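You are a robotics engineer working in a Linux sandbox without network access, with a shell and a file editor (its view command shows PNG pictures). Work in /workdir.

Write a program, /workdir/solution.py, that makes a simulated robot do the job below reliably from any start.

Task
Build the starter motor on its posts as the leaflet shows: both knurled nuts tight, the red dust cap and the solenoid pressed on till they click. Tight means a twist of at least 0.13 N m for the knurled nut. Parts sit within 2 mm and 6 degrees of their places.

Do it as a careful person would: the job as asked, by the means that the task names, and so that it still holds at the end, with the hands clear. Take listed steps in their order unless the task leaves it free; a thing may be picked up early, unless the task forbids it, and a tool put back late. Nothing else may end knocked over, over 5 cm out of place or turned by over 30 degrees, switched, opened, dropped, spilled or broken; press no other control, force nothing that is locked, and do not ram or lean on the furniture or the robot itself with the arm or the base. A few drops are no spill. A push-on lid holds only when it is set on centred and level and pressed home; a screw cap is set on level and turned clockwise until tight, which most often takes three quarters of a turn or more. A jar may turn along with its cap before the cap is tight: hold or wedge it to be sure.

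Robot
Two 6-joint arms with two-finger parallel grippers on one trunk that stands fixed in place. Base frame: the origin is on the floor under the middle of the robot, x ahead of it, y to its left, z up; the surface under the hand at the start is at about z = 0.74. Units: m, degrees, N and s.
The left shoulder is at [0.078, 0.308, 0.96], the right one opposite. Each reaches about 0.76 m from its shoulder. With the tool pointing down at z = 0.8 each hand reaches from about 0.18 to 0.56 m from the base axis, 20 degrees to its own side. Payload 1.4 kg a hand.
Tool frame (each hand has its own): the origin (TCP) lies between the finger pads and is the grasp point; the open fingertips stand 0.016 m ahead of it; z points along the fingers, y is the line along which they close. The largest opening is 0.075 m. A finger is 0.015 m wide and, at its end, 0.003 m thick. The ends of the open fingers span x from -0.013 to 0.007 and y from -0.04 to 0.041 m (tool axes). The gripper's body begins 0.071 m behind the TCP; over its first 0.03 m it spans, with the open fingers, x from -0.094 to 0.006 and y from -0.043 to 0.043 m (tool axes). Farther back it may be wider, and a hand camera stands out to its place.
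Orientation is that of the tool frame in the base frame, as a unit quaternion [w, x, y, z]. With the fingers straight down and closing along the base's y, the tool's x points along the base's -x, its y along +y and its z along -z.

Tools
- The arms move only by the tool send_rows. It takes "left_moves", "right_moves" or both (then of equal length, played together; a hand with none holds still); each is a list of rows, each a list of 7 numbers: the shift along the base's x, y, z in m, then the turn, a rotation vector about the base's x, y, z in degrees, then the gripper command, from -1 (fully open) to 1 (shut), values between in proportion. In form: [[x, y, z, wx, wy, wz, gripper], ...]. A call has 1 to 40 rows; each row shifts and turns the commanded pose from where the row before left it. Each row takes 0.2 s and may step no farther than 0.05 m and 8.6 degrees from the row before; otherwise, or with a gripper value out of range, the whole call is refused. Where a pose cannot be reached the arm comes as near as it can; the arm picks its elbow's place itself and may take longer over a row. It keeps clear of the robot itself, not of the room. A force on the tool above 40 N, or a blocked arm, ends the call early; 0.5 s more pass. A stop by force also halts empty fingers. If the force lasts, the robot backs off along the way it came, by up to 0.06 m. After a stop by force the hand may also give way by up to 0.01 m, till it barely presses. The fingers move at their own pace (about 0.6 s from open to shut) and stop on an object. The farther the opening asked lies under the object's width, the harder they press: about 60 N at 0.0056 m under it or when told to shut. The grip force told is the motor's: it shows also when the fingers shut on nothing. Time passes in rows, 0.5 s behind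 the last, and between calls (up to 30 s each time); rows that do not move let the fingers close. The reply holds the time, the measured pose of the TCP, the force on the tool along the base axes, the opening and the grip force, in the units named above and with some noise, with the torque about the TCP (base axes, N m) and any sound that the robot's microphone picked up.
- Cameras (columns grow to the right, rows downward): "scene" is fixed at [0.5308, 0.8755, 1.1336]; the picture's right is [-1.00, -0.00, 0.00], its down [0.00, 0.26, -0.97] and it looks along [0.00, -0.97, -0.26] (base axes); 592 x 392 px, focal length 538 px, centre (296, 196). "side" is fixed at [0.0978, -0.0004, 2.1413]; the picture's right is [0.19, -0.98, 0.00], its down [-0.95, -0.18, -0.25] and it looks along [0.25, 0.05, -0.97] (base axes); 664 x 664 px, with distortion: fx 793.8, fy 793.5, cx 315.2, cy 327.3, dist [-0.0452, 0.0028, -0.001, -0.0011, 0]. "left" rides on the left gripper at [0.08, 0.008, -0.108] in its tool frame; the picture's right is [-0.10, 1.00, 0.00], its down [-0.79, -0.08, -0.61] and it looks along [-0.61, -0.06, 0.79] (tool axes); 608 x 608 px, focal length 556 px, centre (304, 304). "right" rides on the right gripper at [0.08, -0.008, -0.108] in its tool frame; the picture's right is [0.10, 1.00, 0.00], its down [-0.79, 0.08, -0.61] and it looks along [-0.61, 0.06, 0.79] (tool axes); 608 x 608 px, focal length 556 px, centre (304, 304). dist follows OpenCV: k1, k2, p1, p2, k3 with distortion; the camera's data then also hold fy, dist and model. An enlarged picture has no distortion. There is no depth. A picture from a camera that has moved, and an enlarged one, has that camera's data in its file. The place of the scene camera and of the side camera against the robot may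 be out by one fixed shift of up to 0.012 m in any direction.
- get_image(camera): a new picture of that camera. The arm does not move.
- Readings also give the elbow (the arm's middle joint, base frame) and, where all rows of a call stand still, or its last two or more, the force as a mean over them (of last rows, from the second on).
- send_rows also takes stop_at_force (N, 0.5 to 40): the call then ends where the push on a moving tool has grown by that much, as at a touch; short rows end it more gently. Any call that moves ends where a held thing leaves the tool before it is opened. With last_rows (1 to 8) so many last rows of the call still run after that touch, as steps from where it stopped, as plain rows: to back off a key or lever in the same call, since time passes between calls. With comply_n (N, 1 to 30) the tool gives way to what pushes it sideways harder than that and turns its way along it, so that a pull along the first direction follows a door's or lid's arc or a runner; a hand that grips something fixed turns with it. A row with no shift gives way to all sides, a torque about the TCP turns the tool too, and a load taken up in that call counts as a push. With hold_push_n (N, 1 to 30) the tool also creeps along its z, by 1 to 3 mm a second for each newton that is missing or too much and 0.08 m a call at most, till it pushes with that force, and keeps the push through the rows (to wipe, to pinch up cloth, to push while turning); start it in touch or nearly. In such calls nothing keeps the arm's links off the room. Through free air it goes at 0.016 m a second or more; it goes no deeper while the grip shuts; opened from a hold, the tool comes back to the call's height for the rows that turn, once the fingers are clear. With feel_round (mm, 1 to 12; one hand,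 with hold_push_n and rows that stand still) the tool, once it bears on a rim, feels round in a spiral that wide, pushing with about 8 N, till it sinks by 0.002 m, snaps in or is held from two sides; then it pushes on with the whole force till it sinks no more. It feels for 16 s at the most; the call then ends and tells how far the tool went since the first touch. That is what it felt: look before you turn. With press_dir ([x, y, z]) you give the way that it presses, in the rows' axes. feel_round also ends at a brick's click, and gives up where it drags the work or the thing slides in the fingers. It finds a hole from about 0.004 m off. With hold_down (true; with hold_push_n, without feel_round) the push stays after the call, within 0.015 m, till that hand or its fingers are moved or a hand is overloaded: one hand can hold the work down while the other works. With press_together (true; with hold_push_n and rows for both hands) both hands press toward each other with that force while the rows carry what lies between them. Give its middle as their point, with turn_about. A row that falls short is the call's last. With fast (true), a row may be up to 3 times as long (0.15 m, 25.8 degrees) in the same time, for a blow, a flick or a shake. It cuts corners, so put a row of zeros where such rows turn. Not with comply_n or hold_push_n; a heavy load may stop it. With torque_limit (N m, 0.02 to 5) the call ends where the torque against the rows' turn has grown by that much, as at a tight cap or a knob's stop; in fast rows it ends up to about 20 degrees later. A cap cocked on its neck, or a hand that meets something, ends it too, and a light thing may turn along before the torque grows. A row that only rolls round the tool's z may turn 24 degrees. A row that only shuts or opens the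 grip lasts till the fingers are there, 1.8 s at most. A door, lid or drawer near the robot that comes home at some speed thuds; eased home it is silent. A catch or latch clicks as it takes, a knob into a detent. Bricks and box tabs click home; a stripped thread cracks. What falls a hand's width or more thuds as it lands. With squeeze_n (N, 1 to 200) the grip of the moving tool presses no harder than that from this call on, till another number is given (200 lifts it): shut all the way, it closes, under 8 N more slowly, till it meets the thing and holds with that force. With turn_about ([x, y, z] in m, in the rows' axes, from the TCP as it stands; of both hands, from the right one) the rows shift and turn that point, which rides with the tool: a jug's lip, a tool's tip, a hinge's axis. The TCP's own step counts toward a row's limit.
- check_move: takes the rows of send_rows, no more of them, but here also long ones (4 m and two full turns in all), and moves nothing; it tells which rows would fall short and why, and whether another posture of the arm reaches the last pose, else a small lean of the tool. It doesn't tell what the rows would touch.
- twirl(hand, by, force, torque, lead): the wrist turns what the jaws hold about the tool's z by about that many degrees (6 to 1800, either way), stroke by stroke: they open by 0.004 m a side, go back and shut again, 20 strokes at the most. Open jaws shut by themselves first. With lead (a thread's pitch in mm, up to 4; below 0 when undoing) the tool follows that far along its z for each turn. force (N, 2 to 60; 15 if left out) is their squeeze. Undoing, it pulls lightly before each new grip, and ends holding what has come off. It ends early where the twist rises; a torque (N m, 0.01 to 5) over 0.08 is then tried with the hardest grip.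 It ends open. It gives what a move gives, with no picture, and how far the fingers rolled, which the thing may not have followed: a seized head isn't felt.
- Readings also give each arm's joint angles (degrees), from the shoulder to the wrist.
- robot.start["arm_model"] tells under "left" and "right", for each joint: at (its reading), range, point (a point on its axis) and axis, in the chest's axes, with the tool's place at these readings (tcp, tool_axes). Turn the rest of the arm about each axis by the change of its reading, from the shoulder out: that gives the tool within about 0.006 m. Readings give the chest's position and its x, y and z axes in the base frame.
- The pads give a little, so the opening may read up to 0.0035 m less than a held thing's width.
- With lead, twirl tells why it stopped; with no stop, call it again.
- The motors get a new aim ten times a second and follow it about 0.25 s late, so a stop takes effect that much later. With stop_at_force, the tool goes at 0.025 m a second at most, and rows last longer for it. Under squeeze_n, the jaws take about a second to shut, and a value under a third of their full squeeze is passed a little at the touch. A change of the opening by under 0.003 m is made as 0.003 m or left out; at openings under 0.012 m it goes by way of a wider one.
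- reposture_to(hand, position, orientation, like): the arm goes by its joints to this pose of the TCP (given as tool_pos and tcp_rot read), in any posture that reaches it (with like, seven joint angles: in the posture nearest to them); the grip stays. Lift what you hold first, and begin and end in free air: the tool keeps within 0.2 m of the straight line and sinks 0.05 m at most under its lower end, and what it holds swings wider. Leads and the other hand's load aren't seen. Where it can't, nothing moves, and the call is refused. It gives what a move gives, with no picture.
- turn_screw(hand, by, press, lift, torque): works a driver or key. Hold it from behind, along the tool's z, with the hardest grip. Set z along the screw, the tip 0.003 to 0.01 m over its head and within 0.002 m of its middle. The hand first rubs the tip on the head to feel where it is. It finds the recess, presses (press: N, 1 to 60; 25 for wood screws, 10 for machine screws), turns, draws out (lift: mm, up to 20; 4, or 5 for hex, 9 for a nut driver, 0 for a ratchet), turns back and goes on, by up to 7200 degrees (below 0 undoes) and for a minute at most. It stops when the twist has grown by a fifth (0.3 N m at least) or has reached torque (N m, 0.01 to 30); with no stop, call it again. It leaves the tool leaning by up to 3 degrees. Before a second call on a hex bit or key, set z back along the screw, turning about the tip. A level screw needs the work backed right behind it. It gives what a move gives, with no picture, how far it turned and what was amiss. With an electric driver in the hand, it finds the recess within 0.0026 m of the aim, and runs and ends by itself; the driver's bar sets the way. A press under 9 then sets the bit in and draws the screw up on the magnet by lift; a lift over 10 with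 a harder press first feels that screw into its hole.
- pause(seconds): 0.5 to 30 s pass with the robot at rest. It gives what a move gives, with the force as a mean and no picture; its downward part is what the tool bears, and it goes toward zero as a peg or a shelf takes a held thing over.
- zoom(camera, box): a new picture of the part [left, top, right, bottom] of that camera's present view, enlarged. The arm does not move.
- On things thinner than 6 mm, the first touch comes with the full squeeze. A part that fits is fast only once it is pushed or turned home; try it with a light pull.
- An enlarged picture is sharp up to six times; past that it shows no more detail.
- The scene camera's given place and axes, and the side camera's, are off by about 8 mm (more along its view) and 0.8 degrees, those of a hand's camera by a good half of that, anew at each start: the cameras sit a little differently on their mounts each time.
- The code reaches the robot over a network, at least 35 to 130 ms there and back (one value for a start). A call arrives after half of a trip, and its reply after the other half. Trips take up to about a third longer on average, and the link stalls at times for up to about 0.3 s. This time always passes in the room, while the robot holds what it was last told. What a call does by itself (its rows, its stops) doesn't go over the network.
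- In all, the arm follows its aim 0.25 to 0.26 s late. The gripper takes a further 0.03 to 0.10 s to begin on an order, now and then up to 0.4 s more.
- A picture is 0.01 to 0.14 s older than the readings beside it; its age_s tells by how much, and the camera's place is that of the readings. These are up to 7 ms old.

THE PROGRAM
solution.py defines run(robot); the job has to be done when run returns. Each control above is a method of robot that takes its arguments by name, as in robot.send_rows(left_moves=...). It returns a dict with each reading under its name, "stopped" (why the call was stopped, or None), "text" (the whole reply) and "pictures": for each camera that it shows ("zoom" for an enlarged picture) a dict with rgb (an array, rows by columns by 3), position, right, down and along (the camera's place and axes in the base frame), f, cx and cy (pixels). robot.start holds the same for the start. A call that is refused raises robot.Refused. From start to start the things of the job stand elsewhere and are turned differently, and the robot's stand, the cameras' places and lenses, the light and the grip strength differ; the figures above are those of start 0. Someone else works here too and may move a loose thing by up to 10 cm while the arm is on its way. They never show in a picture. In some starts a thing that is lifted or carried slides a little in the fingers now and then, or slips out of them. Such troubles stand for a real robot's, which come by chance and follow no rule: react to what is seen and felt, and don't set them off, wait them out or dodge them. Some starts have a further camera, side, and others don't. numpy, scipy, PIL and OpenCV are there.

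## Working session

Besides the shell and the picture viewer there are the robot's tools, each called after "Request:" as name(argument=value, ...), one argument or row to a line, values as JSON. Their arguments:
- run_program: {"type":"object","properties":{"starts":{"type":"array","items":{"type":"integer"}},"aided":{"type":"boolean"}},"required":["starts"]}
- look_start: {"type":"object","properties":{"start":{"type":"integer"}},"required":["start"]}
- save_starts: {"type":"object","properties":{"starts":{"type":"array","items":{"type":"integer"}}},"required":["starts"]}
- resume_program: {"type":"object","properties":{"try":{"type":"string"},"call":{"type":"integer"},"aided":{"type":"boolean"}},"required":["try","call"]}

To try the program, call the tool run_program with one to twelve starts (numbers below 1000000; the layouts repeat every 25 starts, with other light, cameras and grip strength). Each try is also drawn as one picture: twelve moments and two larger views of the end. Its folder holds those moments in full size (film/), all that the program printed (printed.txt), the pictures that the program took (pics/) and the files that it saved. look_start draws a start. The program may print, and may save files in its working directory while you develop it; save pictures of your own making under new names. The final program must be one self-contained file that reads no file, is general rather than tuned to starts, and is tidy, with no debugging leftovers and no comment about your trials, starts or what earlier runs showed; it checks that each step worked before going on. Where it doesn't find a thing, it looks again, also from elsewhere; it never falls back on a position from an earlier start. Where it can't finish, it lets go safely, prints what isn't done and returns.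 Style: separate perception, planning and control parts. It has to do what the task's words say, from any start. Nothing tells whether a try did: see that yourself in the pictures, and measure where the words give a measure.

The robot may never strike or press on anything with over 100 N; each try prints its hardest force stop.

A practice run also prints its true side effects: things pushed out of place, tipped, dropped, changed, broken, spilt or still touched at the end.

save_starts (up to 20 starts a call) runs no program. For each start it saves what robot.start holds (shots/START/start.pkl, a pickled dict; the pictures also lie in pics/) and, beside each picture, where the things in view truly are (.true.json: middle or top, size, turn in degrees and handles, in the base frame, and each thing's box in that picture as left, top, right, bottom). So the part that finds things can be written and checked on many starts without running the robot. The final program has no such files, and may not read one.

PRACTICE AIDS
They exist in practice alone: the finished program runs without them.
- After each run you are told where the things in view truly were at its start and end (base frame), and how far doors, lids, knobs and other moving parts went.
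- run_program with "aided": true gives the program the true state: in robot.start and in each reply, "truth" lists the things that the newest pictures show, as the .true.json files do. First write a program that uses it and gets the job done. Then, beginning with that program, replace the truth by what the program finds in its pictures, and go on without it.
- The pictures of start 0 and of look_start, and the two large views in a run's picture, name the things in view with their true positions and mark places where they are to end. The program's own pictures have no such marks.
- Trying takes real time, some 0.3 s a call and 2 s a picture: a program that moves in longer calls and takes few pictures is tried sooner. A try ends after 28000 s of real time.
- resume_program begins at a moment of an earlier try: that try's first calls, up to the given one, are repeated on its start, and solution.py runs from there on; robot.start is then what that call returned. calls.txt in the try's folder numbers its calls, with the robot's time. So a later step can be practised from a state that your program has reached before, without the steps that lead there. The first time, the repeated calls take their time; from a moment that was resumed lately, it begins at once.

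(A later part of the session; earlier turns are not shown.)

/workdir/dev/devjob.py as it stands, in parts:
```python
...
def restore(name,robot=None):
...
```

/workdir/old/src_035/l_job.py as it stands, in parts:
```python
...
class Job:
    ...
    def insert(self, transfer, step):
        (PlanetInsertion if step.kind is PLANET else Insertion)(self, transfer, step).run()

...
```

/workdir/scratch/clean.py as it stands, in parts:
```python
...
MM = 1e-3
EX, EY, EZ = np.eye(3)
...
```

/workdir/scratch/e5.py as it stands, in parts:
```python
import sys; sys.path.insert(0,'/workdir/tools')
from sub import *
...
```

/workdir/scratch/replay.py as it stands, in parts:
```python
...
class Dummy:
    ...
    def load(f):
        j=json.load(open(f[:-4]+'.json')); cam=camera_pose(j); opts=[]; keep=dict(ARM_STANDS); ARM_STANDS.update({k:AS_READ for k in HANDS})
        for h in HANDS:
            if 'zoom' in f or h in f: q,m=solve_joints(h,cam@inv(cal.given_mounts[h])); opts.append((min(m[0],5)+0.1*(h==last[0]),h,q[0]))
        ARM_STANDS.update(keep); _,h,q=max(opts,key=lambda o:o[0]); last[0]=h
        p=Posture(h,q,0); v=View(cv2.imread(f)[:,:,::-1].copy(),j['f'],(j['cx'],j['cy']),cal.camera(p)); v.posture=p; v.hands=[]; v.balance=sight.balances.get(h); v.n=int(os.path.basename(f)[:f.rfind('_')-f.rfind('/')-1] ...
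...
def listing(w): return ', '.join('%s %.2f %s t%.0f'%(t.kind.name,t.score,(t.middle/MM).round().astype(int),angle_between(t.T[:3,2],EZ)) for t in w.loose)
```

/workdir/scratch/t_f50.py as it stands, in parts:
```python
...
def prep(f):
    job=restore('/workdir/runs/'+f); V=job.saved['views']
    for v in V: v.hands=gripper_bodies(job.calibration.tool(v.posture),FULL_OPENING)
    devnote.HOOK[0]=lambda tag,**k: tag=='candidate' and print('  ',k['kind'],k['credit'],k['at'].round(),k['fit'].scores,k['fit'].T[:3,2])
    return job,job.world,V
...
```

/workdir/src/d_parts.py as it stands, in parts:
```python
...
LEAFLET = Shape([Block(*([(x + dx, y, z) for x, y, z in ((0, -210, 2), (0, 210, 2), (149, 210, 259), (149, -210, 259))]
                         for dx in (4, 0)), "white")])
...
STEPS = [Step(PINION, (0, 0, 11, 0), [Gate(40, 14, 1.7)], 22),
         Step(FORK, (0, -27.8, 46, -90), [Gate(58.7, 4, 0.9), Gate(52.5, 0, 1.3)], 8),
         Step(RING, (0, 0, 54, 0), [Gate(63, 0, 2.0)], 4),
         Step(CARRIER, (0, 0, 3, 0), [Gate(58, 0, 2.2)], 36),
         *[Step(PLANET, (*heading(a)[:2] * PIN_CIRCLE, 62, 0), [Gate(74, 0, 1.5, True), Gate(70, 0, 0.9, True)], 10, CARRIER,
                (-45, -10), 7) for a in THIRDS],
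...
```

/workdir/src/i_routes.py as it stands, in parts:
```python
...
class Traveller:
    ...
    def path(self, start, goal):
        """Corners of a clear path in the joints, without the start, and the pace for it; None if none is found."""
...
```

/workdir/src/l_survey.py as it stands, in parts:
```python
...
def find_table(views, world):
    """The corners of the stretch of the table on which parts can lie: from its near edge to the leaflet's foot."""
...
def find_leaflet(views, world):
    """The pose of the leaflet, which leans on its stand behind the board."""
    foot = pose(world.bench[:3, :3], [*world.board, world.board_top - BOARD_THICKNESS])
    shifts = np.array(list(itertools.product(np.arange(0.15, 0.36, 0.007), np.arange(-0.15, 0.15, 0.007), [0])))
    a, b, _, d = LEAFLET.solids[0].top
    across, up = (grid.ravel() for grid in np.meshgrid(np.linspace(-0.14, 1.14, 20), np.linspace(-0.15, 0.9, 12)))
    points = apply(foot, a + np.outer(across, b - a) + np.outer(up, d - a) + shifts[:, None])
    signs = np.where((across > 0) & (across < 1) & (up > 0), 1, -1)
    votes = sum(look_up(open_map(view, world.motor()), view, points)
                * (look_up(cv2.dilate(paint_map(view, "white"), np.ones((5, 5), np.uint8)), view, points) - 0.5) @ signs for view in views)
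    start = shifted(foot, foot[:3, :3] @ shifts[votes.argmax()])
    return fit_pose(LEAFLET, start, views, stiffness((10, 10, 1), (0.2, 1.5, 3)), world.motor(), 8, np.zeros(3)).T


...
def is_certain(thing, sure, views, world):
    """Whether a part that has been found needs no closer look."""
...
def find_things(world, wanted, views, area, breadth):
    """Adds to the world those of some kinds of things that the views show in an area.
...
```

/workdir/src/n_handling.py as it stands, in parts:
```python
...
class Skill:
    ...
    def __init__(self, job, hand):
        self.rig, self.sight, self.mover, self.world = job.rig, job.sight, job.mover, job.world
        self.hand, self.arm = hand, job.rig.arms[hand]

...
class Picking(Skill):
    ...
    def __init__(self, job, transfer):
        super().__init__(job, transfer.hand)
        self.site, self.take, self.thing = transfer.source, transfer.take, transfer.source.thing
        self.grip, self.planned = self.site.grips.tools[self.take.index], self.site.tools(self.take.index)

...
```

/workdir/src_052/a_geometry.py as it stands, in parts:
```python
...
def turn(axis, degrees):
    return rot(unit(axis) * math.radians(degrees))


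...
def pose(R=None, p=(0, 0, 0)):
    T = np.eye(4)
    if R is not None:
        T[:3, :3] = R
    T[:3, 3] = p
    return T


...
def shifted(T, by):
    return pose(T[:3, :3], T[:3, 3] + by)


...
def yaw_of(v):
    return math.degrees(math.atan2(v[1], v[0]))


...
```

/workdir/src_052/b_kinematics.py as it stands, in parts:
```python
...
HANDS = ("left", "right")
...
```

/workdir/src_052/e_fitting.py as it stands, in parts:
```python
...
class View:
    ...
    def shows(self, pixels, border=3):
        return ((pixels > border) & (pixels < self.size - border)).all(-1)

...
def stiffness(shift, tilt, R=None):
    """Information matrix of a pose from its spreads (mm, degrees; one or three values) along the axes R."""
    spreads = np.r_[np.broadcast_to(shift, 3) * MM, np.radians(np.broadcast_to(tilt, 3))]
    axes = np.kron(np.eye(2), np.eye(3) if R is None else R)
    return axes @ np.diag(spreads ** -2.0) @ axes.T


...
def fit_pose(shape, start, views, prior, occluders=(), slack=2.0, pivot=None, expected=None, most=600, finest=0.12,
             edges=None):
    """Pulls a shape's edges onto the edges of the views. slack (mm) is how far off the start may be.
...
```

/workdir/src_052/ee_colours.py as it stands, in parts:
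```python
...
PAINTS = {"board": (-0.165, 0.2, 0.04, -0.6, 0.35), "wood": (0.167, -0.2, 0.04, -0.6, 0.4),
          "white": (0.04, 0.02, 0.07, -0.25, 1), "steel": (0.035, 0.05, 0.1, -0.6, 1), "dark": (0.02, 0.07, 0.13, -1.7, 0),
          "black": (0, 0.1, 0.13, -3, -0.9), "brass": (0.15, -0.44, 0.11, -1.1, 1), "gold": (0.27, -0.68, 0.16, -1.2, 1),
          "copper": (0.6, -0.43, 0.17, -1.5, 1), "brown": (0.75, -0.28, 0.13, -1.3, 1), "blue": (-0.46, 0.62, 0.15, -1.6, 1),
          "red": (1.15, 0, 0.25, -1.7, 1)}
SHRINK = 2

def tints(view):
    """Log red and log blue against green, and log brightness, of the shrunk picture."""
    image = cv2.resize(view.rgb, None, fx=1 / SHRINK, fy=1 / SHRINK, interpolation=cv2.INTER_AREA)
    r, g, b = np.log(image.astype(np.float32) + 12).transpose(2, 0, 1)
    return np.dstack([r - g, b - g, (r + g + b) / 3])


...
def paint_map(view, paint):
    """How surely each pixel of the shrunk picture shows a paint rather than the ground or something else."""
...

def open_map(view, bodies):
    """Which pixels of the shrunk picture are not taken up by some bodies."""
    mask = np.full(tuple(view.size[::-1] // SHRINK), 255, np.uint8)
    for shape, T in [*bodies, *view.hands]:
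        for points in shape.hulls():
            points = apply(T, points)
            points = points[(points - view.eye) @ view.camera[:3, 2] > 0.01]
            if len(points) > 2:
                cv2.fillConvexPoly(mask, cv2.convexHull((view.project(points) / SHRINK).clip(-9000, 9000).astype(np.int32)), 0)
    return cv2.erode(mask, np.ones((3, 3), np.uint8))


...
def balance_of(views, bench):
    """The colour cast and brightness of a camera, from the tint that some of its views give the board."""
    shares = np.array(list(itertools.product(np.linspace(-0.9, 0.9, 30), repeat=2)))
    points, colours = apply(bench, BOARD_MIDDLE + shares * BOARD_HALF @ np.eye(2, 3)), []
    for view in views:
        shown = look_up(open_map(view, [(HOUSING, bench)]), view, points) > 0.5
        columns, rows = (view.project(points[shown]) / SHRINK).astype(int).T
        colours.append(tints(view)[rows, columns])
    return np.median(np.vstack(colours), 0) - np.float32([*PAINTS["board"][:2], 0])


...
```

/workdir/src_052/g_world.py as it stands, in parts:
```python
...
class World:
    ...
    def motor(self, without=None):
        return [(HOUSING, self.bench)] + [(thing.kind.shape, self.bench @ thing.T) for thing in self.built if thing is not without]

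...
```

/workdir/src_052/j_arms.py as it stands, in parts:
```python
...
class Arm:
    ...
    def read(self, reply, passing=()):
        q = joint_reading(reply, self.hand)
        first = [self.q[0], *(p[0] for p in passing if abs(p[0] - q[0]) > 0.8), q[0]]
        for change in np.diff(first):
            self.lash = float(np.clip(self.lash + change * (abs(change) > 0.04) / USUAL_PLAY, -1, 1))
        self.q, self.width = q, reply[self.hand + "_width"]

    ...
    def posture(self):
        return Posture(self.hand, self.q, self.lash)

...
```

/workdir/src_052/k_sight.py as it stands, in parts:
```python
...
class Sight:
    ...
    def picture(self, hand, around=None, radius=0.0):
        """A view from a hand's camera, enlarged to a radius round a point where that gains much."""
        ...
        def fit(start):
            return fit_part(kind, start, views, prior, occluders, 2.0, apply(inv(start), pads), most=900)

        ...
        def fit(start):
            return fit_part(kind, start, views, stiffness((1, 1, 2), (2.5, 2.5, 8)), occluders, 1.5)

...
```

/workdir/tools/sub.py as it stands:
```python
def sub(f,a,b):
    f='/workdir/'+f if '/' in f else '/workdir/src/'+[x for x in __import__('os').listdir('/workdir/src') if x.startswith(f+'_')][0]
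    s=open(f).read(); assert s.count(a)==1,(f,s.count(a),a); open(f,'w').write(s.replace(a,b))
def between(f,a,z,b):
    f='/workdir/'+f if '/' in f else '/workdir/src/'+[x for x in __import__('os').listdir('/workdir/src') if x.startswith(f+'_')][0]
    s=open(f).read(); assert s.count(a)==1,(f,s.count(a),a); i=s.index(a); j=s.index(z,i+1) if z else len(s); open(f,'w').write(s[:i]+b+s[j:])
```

```bash
cd /workdir/scratch; cat > t_94b.py <<'E'
from t_f50 import *
job=restore('sv94.pkl'); V=job.saved['views']; print([(v.posture.hand[0]) for v in V],job.sight.balances)
rows=[]
for v in [v for v in V if v.posture.hand=='right'][3:7]:
    ims=[cv2.resize(v.rgb[:,:,::-1],(304,304))]+[cv2.cvtColor(paint_map(v,p),cv2.COLOR_GRAY2BGR) for p in ('white','steel','brass','wood')]
    rows.append(np.hstack(ims))
cv2.imwrite('m.png',np.vstack(rows))
E
python3 t_94b.py; cat t_f50.py; grep -n "paint_map\|tints(\|\.balance" ../src/*.py | grep -v ee_col
```

```text
['l', 'l', 'l', 'r', 'r', 'r', 'r', 'l', 'l', 'l', 'l', 'l', 'r', 'r', 'r', 'r', 'l', 'l', 'l'] {'left': array([-0.02, -0.04,  5.05], dtype=float32), 'right': array([-0.05, -0.16,  5.47], dtype=float32)}
from t_route import *
def prep(f):
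    job=restore('/workdir/runs/'+f); V=job.saved['views']
    for v in V: v.hands=gripper_bodies(job.calibration.tool(v.posture),FULL_OPENING)
    devnote.HOOK[0]=lambda tag,**k: tag=='candidate' and print('  ',k['kind'],k['credit'],k['at'].round(),k['fit'].scores,k['fit'].T[:3,2])
    return job,job.world,V
if __name__=='__main__':
    job,w,V=prep('049_start71/find082.pkl')
    d=displaced_things(w,V); w.loose=[t for t in w.loose if t not in d]
    print(find_things(w,[PINION]+[t.kind for t in d],V,job.saved['area']),[(t.kind.name,t.middle/MM,t.score) for t in w.loose[-2:]])
    job,w,V=prep('049_start50/find075.pkl'); area=job.saved['area']
    masks=[open_map(v,[b for b in w.bodies() if b[0] is not LEAFLET]) for v in V]
    ev=Evidence(PINION,V,masks,area,w.board_top-BOARD_THICKNESS)
    ways=next(likely_places(w,PINION,ev,3))
    for R,m,me in ways[:30:2]: print(R[:,2],(m[me.argmax()]/MM).round(),me.max().round(2),len(m))
    near=best_views(PINION.shape,way_poses(PINION.shape,*ways[0][:2])[0],V,masks)
    for T in likeliest_ways(PINION.shape,ways,near,w.bodies())[1]:
        f=fit_pose(PINION.shape,T,near,stiffness((4,4,1),(6,6,15)),w.bodies(),2.5,most=200); print(T[:3,2],f.T[:3,2],apply(f.T,PINION.shape.middle)/MM,f.scores,support(PINION,f,near,w.bodies()))
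        for pivot in (20.95,24.25):
            f2=fit_pose(PINION.shape,f.T@pose(turn(EX,180),EZ*2*pivot*MM),near,stiffness((4,4,1),(6,6,15)),w.bodies(),1.5); print('     flipped',pivot,f2.scores,support(PINION,f2,near,w.bodies()),apply(f2.T,PINION.shape.middle)/MM)
../src/e_fitting.py:12:        self.doubt, self.doubt_point, self.hands, self.balance = np.zeros((6, 6)), np.zeros(3), [], None
../src/e_fitting.py:13:        self.paint_maps = {}
../src/k_sight.py:40:        self.lenses, self.balances = {hand: view_of(robot.start["pictures"][hand]) for hand in HANDS}, {}
../src/k_sight.py:63:        view.posture, view.balance = self.rig.arms[hand].posture, self.balances.get(hand)
../src/k_sight.py:112:        blue = cv2.resize(paint_map(view, "board") // 2 + 60, tuple(view.size.tolist()))
../src/l_survey.py:47:    ground = sum(free * look_up(paint_map(view, paint), view, points) for view, free in zip(views, shown) for paint in ("board", "wood"))
../src/l_survey.py:61:                * (look_up(cv2.dilate(paint_map(view, "white"), np.ones((5, 5), np.uint8)), view, points) - 0.5) @ signs for view in views)
../src/l_survey.py:74:            image = np.max([paint_map(view, paint) for paint in KEY_PAINTS[kind]], 0)
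../src/mm_scout.py:80:            sight.balances[hand] = balance_of(views, self.world.bench)
../src/mm_scout.py:82:                view.balance = sight.balances[hand]
```

View /workdir/scratch/m.png

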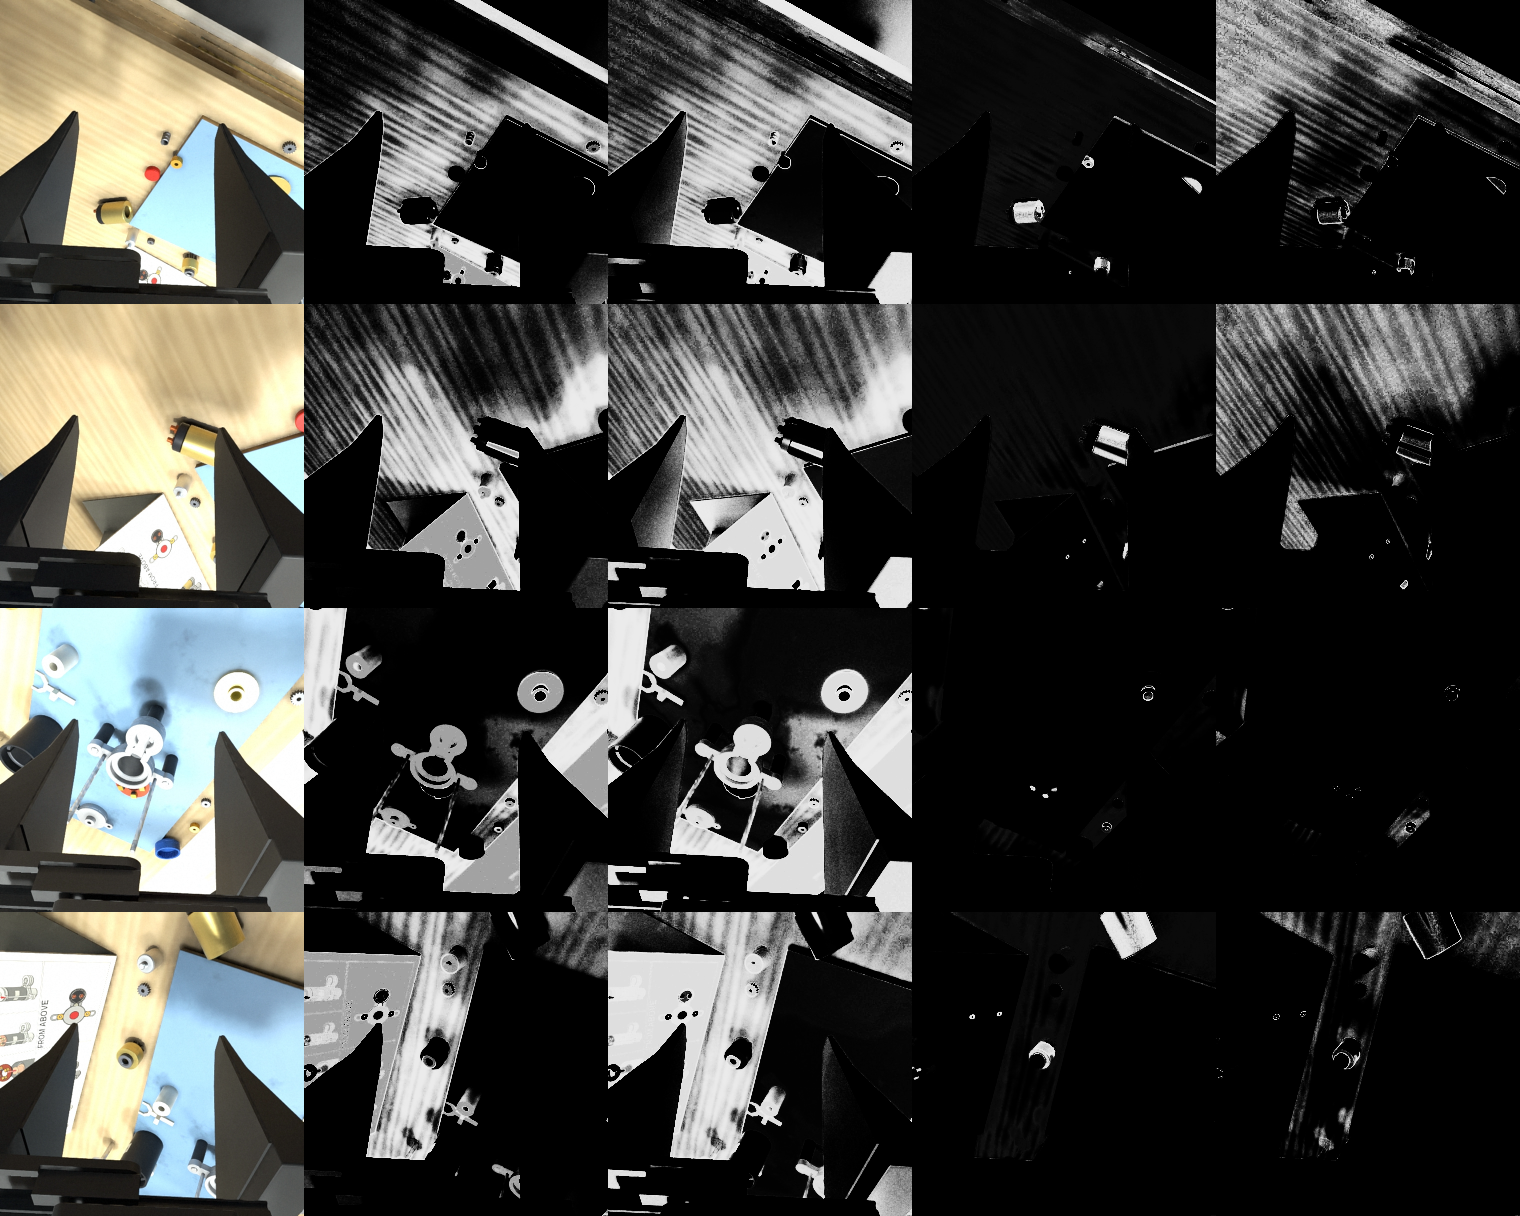

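```bash
cd /workdir; cat > scratch/e6.py <<'E'
import sys; sys.path.insert(0,'/workdir/tools')
from sub import *
between('ee','SHRINK = 2','def open_map(','''SHRINK, GLARE = 2, math.log(247 + 12)


def log_colours(view):
    """The logs of red, green and blue in the shrunk picture."""
    image = cv2.resize(view.rgb, None, fx=1 / SHRINK, fy=1 / SHRINK, interpolation=cv2.INTER_AREA)
    return np.log(image.astype(np.float32) + 12).transpose(2, 0, 1)


def likeness(colours, balance, paint):
    """How much some log colours are like a paint, from 0 to 1. A channel in glare may be brighter than it shows."""
    red, blue, spread, darkest, brightest = PAINTS[paint]
    tint = np.float32([red + balance[0], 0, blue + balance[1]])
    levels, glaring = colours - tint[:, None, None], colours > GLARE
    r, g, b = np.where(glaring & ~glaring.all(0), levels.max(0), levels)
    light = (r + g + b + tint.sum()) / 3 - balance[2]
    return np.exp(-0.5 * (((r - g) ** 2 + (b - g) ** 2) / spread ** 2 + ((light - light.clip(darkest, brightest)) / 0.15) ** 2))


def paint_map(view, paint):
    """How surely each pixel of the shrunk picture shows a paint rather than the ground or something else."""
    if paint not in view.paint_maps:
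        colours = log_colours(view)
        mine = likeness(colours, view.balance, paint)
        ground = sum(likeness(colours, view.balance, name) for name in ("board", "wood") if name != paint)
        view.paint_maps[paint] = (mine / (mine + 3 * ground + 0.08) * 255).astype(np.uint8)
    return view.paint_maps[paint]


''')
sub('ee','''        colours.append(tints(view)[rows, columns])
    return np.median(np.vstack(colours), 0) - np.float32([*PAINTS["board"][:2], 0])
''','''        colours.append(log_colours(view)[:, rows, columns])
    r, g, b = colours = np.hstack(colours)
    plain = (colours < GLARE).all(0) & (np.abs(r - g - np.median(r - g)) < 0.06)
    tint = np.median((colours[::2] - g)[:, plain | (plain.sum() < 30)], 1)
    return np.float32([*tint - PAINTS["board"][:2], np.median(r) - tint[0] + tint.sum() / 3])
''')
sub('l','np.arange(0.15, 0.36, 0.007), np.arange(-0.15, 0.15, 0.007)','np.arange(0.195, 0.32, 0.007), np.arange(-0.1, 0.1, 0.007)')
E
python3 scratch/e6.py; cd scratch; cat > t_bal.py <<'E'
from t_f50 import *
from replay import listing
def rebalance(job,V):
    for h in HANDS:
        mine=[v for v in V if v.posture.hand==h]; b=balance_of(mine[:3],job.world.bench); old=job.sight.balances[h]; job.sight.balances[h]=b
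        for v in mine: v.balance=b; v.paint_maps={}
        yield old,b,np.mean([(log_colours(v)>GLARE).any(0).mean() for v in mine])
if __name__=='__main__':
  for f in ['../scratch/sv94.pkl']+open('surveys.txt').read().split():
    job,w,V=prep(f); print(f[:12],*['%s %s g%.2f |'%(o.round(2),(n-o).round(2),g) for o,n,g in rebalance(job,V)])
E
python3 t_bal.py | awk '{print}' | cut -c1-150
```

```text
../scratch/s [-0.02 -0.04  5.05] [-0.    0.    0.02] g0.00 | [-0.05 -0.16  5.47] [-0.02  0.12  0.05] g0.42 |
040_start11/ [-0.09 -0.02  4.93] [-0.    0.    0.02] g0.00 | [-0.1  -0.03  4.95] [-0.    0.    0.04] g0.00 |
040_start12/ [-0.04 -0.05  4.91] [-0.   -0.    0.02] g0.00 | [-0.1  -0.02  4.96] [-0.    0.    0.01] g0.00 |
040_start16/ [-0.06 -0.06  5.19] [-0.   -0.    0.02] g0.02 | [-0.06 -0.04  4.98] [-0.  0.  0.] g0.00 |
040_start17/ [-0.01 -0.07  5.05] [-0.   -0.    0.03] g0.01 | [-0.03 -0.06  5.12] [-0. -0.  0.] g0.02 |
040_start18/ [-0.05 -0.01  5.15] [-0.   -0.    0.04] g0.04 | [-0.06  0.01  5.18] [-0.  0.  0.] g0.06 |
040_start19/ [-0.01 -0.08  4.97] [-0.   -0.    0.01] g0.00 | [-0.05 -0.04  4.99] [-0.    0.    0.02] g0.00 |
040_start20/ [-0.1  -0.01  4.84] [-0.    0.    0.02] g0.00 | [-0.04 -0.04  4.96] [-0. -0.  0.] g0.00 |
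040_start21/ [-0.09 -0.03  4.97] [-0. -0. -0.] g0.00 | [-0.09 -0.02  5.04] [-0.    0.    0.01] g0.00 |
040_start23/ [-0.06 -0.03  4.91] [-0.  0.  0.] g0.00 | [-0.06 -0.03  4.85] [-0.    0.    0.01] g0.00 |
040_start8/f [-0.08 -0.    4.89] [-0.    0.    0.01] g0.00 | [-0.02 -0.05  5.03] [-0. -0.  0.] g0.01 |
041_start112 [-0.05 -0.06  5.01] [-0.    0.    0.02] g0.00 | [-0.02 -0.08  5.05] [-0.   -0.    0.01] g0.01 |
041_start31/ [-0.06 -0.01  5.  ] [-0.    0.    0.01] g0.00 | [-0.06 -0.04  5.01] [-0.    0.    0.04] g0.00 |
041_start33/ [-0.05 -0.04  5.01] [-0.    0.    0.01] g0.00 | [-0.02 -0.07  5.04] [-0.  0.  0.] g0.01 |
041_start36/ [-0.06 -0.04  5.  ] [-0.    0.    0.02] g0.00 | [-0.06 -0.02  4.96] [-0.    0.    0.03] g0.00 |
041_start38/ [-0.1  -0.04  5.04] [-0.    0.    0.03] g0.00 | [-0.07 -0.05  5.06] [-0.   -0.    0.01] g0.01 |
041_start39/ [-0.06 -0.03  5.11] [-0.    0.    0.01] g0.00 | [-0.01 -0.07  5.15] [-0.    0.    0.01] g0.05 |
041_start41/ [-0.08 -0.03  5.02] [-0.    0.    0.01] g0.00 | [-0.08 -0.03  5.11] [-0.  0.  0.] g0.03 |
041_start42/ [-0.1  -0.01  4.92] [-0.    0.    0.02] g0.00 | [-0.05 -0.05  4.95] [-0.   -0.    0.01] g0.00 |
041_start43/ [-0.06 -0.07  5.07] [-0.    0.    0.01] g0.00 | [-0.07 -0.04  5.1 ] [-0.    0.    0.02] g0.01 |
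041_start44/ [-0.07  0.    5.  ] [ 0.   -0.    0.02] g0.00 | [-0.08 -0.    5.09] [-0.    0.    0.01] g0.03 |
041_start47/ [-0.05 -0.06  5.12] [-0.    0.    0.02] g0.01 | [-0.03 -0.06  4.96] [-0. -0.  0.] g0.00 |
041_start48/ [-0.05 -0.04  5.18] [-0.    0.    0.01] g0.03 | [-0.07 -0.03  5.03] [-0.   -0.    0.02] g0.01 |
043_start25/ [-0.03 -0.03  4.94] [-0.    0.    0.02] g0.00 | [-0.05 -0.04  4.95] [-0.    0.    0.02] g0.00 |
043_start26/ [-0.06 -0.03  5.1 ] [-0.   -0.    0.01] g0.01 | [-0.07 -0.02  5.28] [-0.    0.    0.03] g0.15 |
043_start27/ [-0.04 -0.03  5.14] [0.   0.   0.01] g0.02 | [-0.01 -0.03  5.13] [-0.    0.    0.03] g0.01 |
043_start28/ [-0.05  0.    5.04] [-0.01  0.    0.01] g0.00 | [ 0.02 -0.06  4.86] [-0.   -0.    0.02] g0.00 |
043_start29/ [-0.04 -0.05  5.17] [-0.  0.  0.] g0.09 | [-0.08 -0.01  5.13] [-0.    0.    0.02] g0.00 |
043_start30/ [-0.04 -0.03  4.99] [-0.   -0.    0.01] g0.00 | [-0.05 -0.02  4.96] [-0.    0.    0.01] g0.00 |
043_start32/ [-0.07 -0.    4.92] [-0.    0.    0.01] g0.00 | [-0.08 -0.01  5.09] [-0.    0.    0.01] g0.00 |
043_start34/ [-0.06 -0.01  4.93] [-0.   -0.    0.02] g0.00 | [-0.08 -0.01  4.95] [-0.    0.    0.01] g0.00 |
043_start35/ [-0.06 -0.02  5.06] [-0.   -0.    0.02] g0.00 | [-0.05  0.01  4.98] [-0.    0.    0.03] g0.00 |
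043_start40/ [-0.07 -0.04  4.97] [-0.    0.    0.01] g0.00 | [-0.07 -0.03  5.25] [-0.    0.    0.03] g0.07 |
043_start45/ [-0.09 -0.03  4.96] [-0.    0.    0.01] g0.00 | [-0.04 -0.06  4.97] [-0.   -0.    0.01] g0.00 |
043_start46/ [-0.07 -0.01  5.17] [-0.    0.    0.02] g0.02 | [-0.03 -0.04  5.18] [-0.    0.    0.01] g0.06 |
045_start56/ [-0.07 -0.02  4.93] [-0.    0.    0.01] g0.00 | [-0.07 -0.03  5.09] [-0.   -0.    0.04] g0.04 |
045_start58/ [-0.05 -0.05  5.06] [0.   0.   0.01] g0.01 | [-0.04 -0.06  5.04] [-0.  0.  0.] g0.00 |
045_start61/ [-0.09 -0.05  4.81] [-0.   -0.    0.02] g0.00 | [-0.11 -0.01  4.93] [-0.01  0.    0.02] g0.00 |
045_start63/ [-0.04 -0.05  4.97] [-0.   -0.    0.02] g0.00 | [-0.08 -0.01  4.94] [-0.   -0.    0.03] g0.00 |
045_start64/ [-0.03 -0.05  5.11] [-0.   -0.    0.01] g0.00 | [-0.07 -0.    5.12] [-0.    0.    0.02] g0.03 |
045_start66/ [-0.03 -0.05  5.02] [-0.  0.  0.] g0.01 | [-0.04 -0.04  4.89] [-0.    0.    0.01] g0.00 |
045_start67/ [-0.05 -0.03  4.92] [-0.    0.    0.04] g0.00 | [-0.03 -0.04  5.04] [-0.   -0.    0.01] g0.03 |
045_start68/ [-0.04 -0.04  4.96] [-0.    0.    0.01] g0.00 | [-0.05 -0.04  4.99] [-0.    0.    0.03] g0.00 |
045_start69/ [-0.04 -0.04  4.98] [ 0.   -0.    0.03] g0.00 | [-0.07 -0.01  5.16] [-0.    0.    0.04] g0.05 |
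045_start72/ [-0.06 -0.02  4.9 ] [-0.    0.    0.01] g0.00 | [-0.02 -0.05  5.04] [-0.    0.    0.01] g0.03 |
045_start73/ [-0.04 -0.06  4.93] [-0.   -0.    0.01] g0.00 | [-0.08 -0.04  4.98] [-0.    0.    0.03] g0.01 |
045_start74/ [-0.04 -0.02  5.  ] [-0.    0.    0.02] g0.00 | [-0.02 -0.05  4.99] [-0.    0.    0.01] g0.00 |
049_start50/ [-0.05 -0.06  4.98] [-0.    0.    0.01] g0.00 | [-0.03 -0.04  4.92] [-0.    0.    0.03] g0.00 |
049_start52/ [-0.07 -0.03  5.1 ] [-0.   -0.    0.01] g0.01 | [-0.05 -0.03  5.17] [-0.    0.    0.03] g0.05 |
049_start59/ [-0.04 -0.05  5.06] [-0.  0.  0.] g0.00 | [-0.05 -0.04  5.04] [-0.    0.    0.01] g0.01 |
049_start65/ [-0.01 -0.06  4.99] [-0.    0.    0.01] g0.01 | [-0.02 -0.06  5.15] [-0.    0.    0.05] g0.04 |
049_start70/ [-0.04 -0.03  5.1 ] [-0.    0.    0.02] g0.01 | [-0.08 -0.01  5.06] [-0.    0.    0.03] g0.00 |
049_start71/ [-0.04 -0.03  5.19] [-0. -0.  0.] g0.02 | [-0.08 -0.01  5.09] [-0.   -0.    0.01] g0.00 |
049_start76/ [-0.09  0.    4.96] [-0.   -0.    0.02] g0.00 | [-0.05 -0.03  5.01] [0.   0.   0.02] g0.00 |
049_start78/ [-0.05 -0.05  5.13] [-0.    0.    0.03] g0.05 | [-0.06 -0.03  5.08] [-0.    0.    0.02] g0.02 |
049_start79/ [-0.05 -0.06  5.16] [-0.    0.    0.02] g0.05 | [-0.03 -0.05  5.13] [0.   0.   0.01] g0.05 |
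049_start81/ [-0.04 -0.07  5.13] [-0.    0.    0.01] g0.03 | [-0.05 -0.07  5.08] [-0.   -0.    0.03] g0.03 |
049_start84/ [-0.05 -0.06  5.09] [-0.   -0.    0.02] g0.01 | [-0.02 -0.07  5.07] [ 0.   -0.    0.02] g0.01 |
049_start86/ [-0.08 -0.03  4.86] [-0.   -0.    0.03] g0.00 | [-0.07 -0.02  4.92] [-0.    0.    0.02] g0.00 |
051_start89/ [ 0.01 -0.09  5.06] [-0.   -0.    0.02] g0.02 | [0.05 0.01 4.67] [ 0.03 -0.12  0.34] g0.01 |
```

```bash
cd /workdir; python3 - <<'E'
import sys; sys.path.insert(0,'/workdir/tools')
from sub import *
sub('ee','np.median(r) - tint[0] + tint.sum() / 3])','np.median(colours.mean(0))])')
E
cd scratch; cat > t_reg.py <<'E'
from t_bal import *
import os
gain=float(os.environ.get('GAIN',0))
for f in sys.argv[1:]:
    job,w,V=prep(f); devnote.HOOK[0]=lambda *a,**k:None; t0=time.time()
    if gain:
        k=math.exp(gain-job.sight.balances['right'][2])
        for v in V:
            if v.posture.hand=='right' or os.environ.get('BOTH'): v.rgb=np.clip((v.rgb+12.)*k-12,0,255).astype(np.uint8); v.__dict__.pop('store',None); v.__init__(v.rgb,v.f,v.centre,v.camera) if 0 else None
    list(rebalance(job,V)); old=w.leaflet; w.leaflet=find_leaflet(V,w); area=find_table(V,w); kinds=list(job.saved.get('kinds',[s.kind for s in STEPS])); w.loose=[]
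    out='%s leaflet %s table %s'%(f[:12],((w.leaflet[:2,3]-old[:2,3])/MM).round(),((area[0,0]-job.saved['area'][0,0])/MM).round())
    kinds,h=find_things(w,kinds,V,area,1); d=[t for t in w.loose if not is_certain(t,0.62,V,w)]
    out+=' | missing %s doubt %s'%([k.name for k in kinds],[(t.kind.name,round(float(t.score),2)) for t in d])
    if kinds: kinds,h=find_things(w,kinds,V,area,2); out+=' then %s'%[k.name for k in kinds]
    s0='/workdir/runs/'+f.split('/')[0]+'/s0.pkl'
    if os.path.exists(s0):
        ref=restore(s0).world.loose; devnote.HOOK[0]=lambda *a,**k:None
        out+=' | differ %s'%[(t.kind.name,(t.middle/MM).round(),round(float(t.score),2)) for t in w.loose if not any(r.kind is t.kind and np.linalg.norm(r.middle-t.middle)<5*MM and abs(abs(r.T[2,2])-abs(t.T[2,2]))<0.2 for r in ref)]
    else: out+='\n'+listing(w)
    print(out,'%.0fs'%(time.time()-t0),flush=True)
E
(python3 t_reg.py ../scratch/sv94.pkl $(grep -E "start(26|40|29)/" surveys.txt) > o1.txt 2>&1 & GAIN=5.5 python3 t_reg.py $(grep -E "start(11|31|56|76|64)/" surveys.txt) > o2.txt 2>&1; wait); cat o1.txt o2.txt; python3 -c "
import json,glob
for t in json.load(open(glob.glob('/workdir/shots/94/**/*side*.true.json',recursive=True)[0] if glob.glob('/workdir/shots/94/**/*side*.true.json',recursive=True) else glob.glob('/workdir/shots/94/**/*scene*.true.json',recursive=True)[0])): print(t.get('name'),t.get('middle'),end='; ')"
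```

```text
../scratch/s leaflet [110.  10.] table 0.0 | missing [] doubt [('planet carrier', 0.42)]
field frame 0.78 [563 116 792] t0, dust cap 0.74 [ 438 -249  746] t0, armature 0.62 [503 353 791] t0, solenoid 0.79 [ 570 -278  761] t90, brush plate 0.76 [401 138 759] t0, ring gear 0.76 [273 270 757] t16, pinion drive 0.82 [627 -71 761] t0, end bracket 0.75 [440 269 764] t0, gear cover plate 0.66 [346 -82 759] t0, shift fork 0.70 [561  36 760] t0, solenoid plunger 0.64 [ 626 -214  763] t0, planet carrier 0.42 [633 188 774] t0, knurled nut 0.91 [258 184 746] t0, planet gear 0.91 [274 115 744] t0, knurled nut 0.89 [ 380 -231  758] t0, planet gear 0.85 [ 632 -170  744] t0, planet gear 0.78 [ 278 -109  744] t0, return spring 0.69 [ 354 -264  751] t0 40s
043_start26/ leaflet [-3.  3.] table -5.0 | missing [] doubt [] | differ [] 37s
043_start29/ leaflet [0. 0.] table 0.0 | missing [] doubt [] | differ [] 35s
043_start40/ leaflet [ 0. -0.] table 5.0 | missing ['end bracket'] doubt [('shift fork', 0.56)] then [] | differ [('end bracket', array([500., 320., 763.]), 0.77)] 46s
040_start11/ leaflet [-11.  -3.] table 0.0 | missing [] doubt [('end bracket', 0.45)] | differ [] 43s
041_start31/ leaflet [-10.   8.] table 5.0 | missing [] doubt [('shift fork', 0.6), ('knurled nut', 0.6)] | differ [] 42s
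045_start56/ leaflet [0. 0.] table 0.0 | missing [] doubt [('solenoid plunger', 0.6)] | differ [] 37s
045_start64/ leaflet [-0. -0.] table 5.0 | missing [] doubt [('planet carrier', 0.48), ('knurled nut', 0.64)] | differ [] 43s
049_start76/ leaflet [-0. 10.] table 0.0 | missing ['solenoid'] doubt [('planet carrier', 0.57)] then [] | differ [] 53sTraceback (most recent call last):
  File "<string>", line 3, in <module>
    for t in json.load(open(glob.glob('/workdir/shots/94/**/*side*.true.json',recursive=True)[0] if glob.glob('/workdir/shots/94/**/*side*.true.json',recursive=True) else glob.glob('/workdir/shots/94/**/*scene*.true.json',recursive=True)[0])): print(t.get('name'),t.get('middle'),end='; ')
                                                                                                                                                                                                                                                          ^^^^^
AttributeError: 'str' object has no attribute 'get'
```

```bash
cd /workdir/scratch; grep -m3 -n "FOUND\|end bracket" ../runs/043_start40/notes.txt | cut -c1-700; grep -n "FOUND" ../runs/043_start40/notes.txt | cut -c1-200 | head -4; L=($(cat surveys.txt)); echo ${#L[@]}; nohup python3 t_reg.py ${L[@]:0:12} > o1.txt 2>&1 &
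cd /workdir/scratch; L=($(cat surveys.txt)); python3 t_reg.py ${L[@]:46:12} > o2.txt 2>&1; sleep 5; cat o1.txt o2.txt
```

```text
39: 39 79.5 candidate kind end bracket merit 0.13 credit 0.31 at [498.09 328.89 762.02] score [0.24 0.44 0.25] n [648 634 504]
40: 40 79.5 candidate kind end bracket merit 0.12 credit 0.34 at [496.97 318.05 763.41] score [0.34 0.3  0.37] n [673 574 494]
41: 41 79.5 candidate kind end bracket merit 0.11 credit 0.06 at [654.74 322.24 766.81] score [0.1  0.48 0.15] n [284 287 270]
75:FOUND armature 0.78 [555 413 790] t0, dust cap 0.75 [ 622 -136  757] t0, solenoid 0.83 [640 -61 772] t90, ring gear 0.81 [385 285 761] t0, brush plate 0.78 [482 217 758] t0, gear cover plate 0.86 [
326:FOUND 
332:FOUND end bracket 0.81 [502 322 763] t0
59
040_start11/ leaflet [-12.  -3.] table 0.0 | missing [] doubt [('end bracket', 0.61)] | differ [] 42s
040_start12/ leaflet [ 0. -0.] table 0.0 | missing [] doubt [('solenoid', 0.51)] | differ [('solenoid', array([ 654., -200.,  761.]), 0.51)] 37s
040_start16/ leaflet [0. 0.] table 0.0 | missing ['ring gear'] doubt [('solenoid plunger', 0.53)] then [] | differ [] 47s
040_start17/ leaflet [0. 0.] table 0.0 | missing [] doubt [('knurled nut', 0.77)] | differ [] 34s
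040_start18/ leaflet [  3. -18.] table 0.0 | missing [] doubt [('shift fork', 0.6)] | differ [('solenoid', array([540., -99., 772.]), 0.81)] 44s
040_start19/ leaflet [-2. -5.] table 0.0 | missing [] doubt [('field frame', 0.54), ('planet carrier', 0.61)] | differ [] 43s
040_start20/ leaflet [3. 1.] table 0.0 | missing ['field frame'] doubt [] then [] | differ [('solenoid', array([479.,  40., 774.]), 0.88), ('field frame', array([572., 253., 786.]), 0.8)] 48s
040_start21/ leaflet [-2. -1.] table 0.0 | missing ['field frame'] doubt [] then [] | differ [('planet carrier', array([ 577., -133.,  774.]), 0.67)] 41s
040_start23/ leaflet [-0. -0.] table 0.0 | missing [] doubt [('dust cap', 0.74), ('end bracket', 0.46), ('planet carrier', 0.62), ('knurled nut', 0.49)] | differ [('field frame', array([524., 357., 772.]), 0.74), ('return spring', array([174., -59., 753.]), 0.79)] 45s
040_start8/f leaflet [-0.  0.] table 0.0 | missing [] doubt [] | differ [] 38s
041_start112 leaflet [ -3. -15.] table 0.0 | missing [] doubt [('end bracket', 0.61)] | differ [] 37s
049_start50/ leaflet [-4. -8.] table 0.0 | missing [] doubt [] | differ [] 39s
049_start52/ leaflet [  1. -10.] table 0.0 | missing [] doubt [('planet carrier', 0.6)] | differ [] 41s
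049_start59/ leaflet [1. 0.] table 0.0 | missing [] doubt [('planet gear', 0.58)] | differ [] 39s
049_start65/ leaflet [-1.  2.] table 0.0 | missing [] doubt [] | differ [] 33s
049_start70/ leaflet [ 0. -7.] table 0.0 | missing ['field frame'] doubt [] then [] | differ [('field frame', array([573., 253., 787.]), 0.77)] 47s
049_start71/ leaflet [ 1. -0.] table 0.0 | missing [] doubt [] | differ [] 43s
049_start76/ leaflet [-0.  9.] table 0.0 | missing [] doubt [] | differ [] 37s
049_start78/ leaflet [0. 2.] table 0.0 | missing [] doubt [] | differ [] 35s
049_start79/ leaflet [0. 0.] table 0.0 | missing [] doubt [('dust cap', 0.72)] | differ [] 37s
049_start81/ leaflet [-1.  4.] table 0.0 | missing [] doubt [('field frame', 0.5)] | differ [] 38s
049_start84/ leaflet [-0.  0.] table 0.0 | missing [] doubt [] | differ [] 34s
049_start86/ leaflet [1. 0.] table 0.0 | missing [] doubt [] | differ [] 34s
```

```bash
cd /workdir/scratch; cat > t_leaf.py <<'E'
from t_bal import *
import l_survey
for f in sys.argv[1:]:
    job,w,V=prep(f); devnote.HOOK[0]=lambda *a,**k:None; t0=time.time(); old=w.leaflet
    new=find_leaflet(V,w); t1=time.time()-t0; out=[]
    prior=stiffness((10, 10, 1), (0.2, 1.5, 3))
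    for T in (old,new):
        a=fit_pose(LEAFLET,T,V,stiffness(0.1,0.02),w.motor(),1,np.zeros(3)); b=fit_pose(LEAFLET,T,V,prior,w.motor(),8,np.zeros(3))
        out.append('%s yaw %.1f s%.2f -> %s s%.2f'%(((T[:2,3]-w.board)/MM).round(),yaw_of(T[:3,0]),a.score,((b.T[:2,3]-w.board)/MM).round(),b.score))
    print(f[:12],' | '.join(out),'%.1fs'%t1,flush=True)
E
python3 t_leaf.py $(grep -E "040_start(11|18|19|20)/|start(112|52|50|76|70|31|26)/" surveys.txt)
```

```text
040_start11/ [233. -18.] yaw -1.3 s0.31 -> [241. -15.] s0.60 | [221. -21.] yaw 1.1 s0.27 -> [225. -18.] s0.24 1.7s
040_start18/ [267. -11.] yaw 1.1 s0.54 -> [269. -29.] s0.82 | [269. -29.] yaw 0.9 s0.89 -> [269. -29.] s0.88 1.8s
040_start19/ [264. -27.] yaw -6.7 s0.62 -> [263. -33.] s0.83 | [262. -32.] yaw -7.9 s0.69 -> [263. -33.] s0.84 1.3s
040_start20/ [221. -33.] yaw 0.1 s0.52 -> [223. -33.] s0.58 | [223. -33.] yaw 0.2 s0.58 -> [223. -33.] s0.58 1.6s
041_start112 [248. -12.] yaw -3.1 s0.72 -> [247.  -3.] s0.89 | [245. -26.] yaw -2.9 s0.58 -> [246. -26.] s0.64 1.3s
041_start31/ [250. -22.] yaw -3.7 s0.62 -> [249. -11.] s0.89 | [248. -18.] yaw -2.0 s0.62 -> [248. -10.] s0.89 1.8s
043_start26/ [270.  23.] yaw -7.1 s0.37 -> [277.  34.] s0.76 | [267.  27.] yaw -6.1 s0.35 -> [277.  34.] s0.76 1.3s
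049_start50/ [264.  59.] yaw -6.1 s0.35 -> [267.  53.] s0.72 | [260.  51.] yaw -7.0 s0.41 -> [265.  47.] s0.82 1.3s
049_start52/ [257. -14.] yaw 0.9 s0.86 -> [257. -14.] s0.87 | [258. -24.] yaw 1.3 s0.69 -> [257. -14.] s0.87 1.3s
049_start70/ [220. -11.] yaw 0.1 s0.70 -> [223. -10.] s0.78 | [220. -18.] yaw -1.6 s0.53 -> [223. -10.] s0.78 1.5s
049_start76/ [269.  15.] yaw -5.4 s0.40 -> [272.  15.] s0.41 | [268.  24.] yaw -6.7 s0.43 -> [275.  28.] s0.61 1.2s
```

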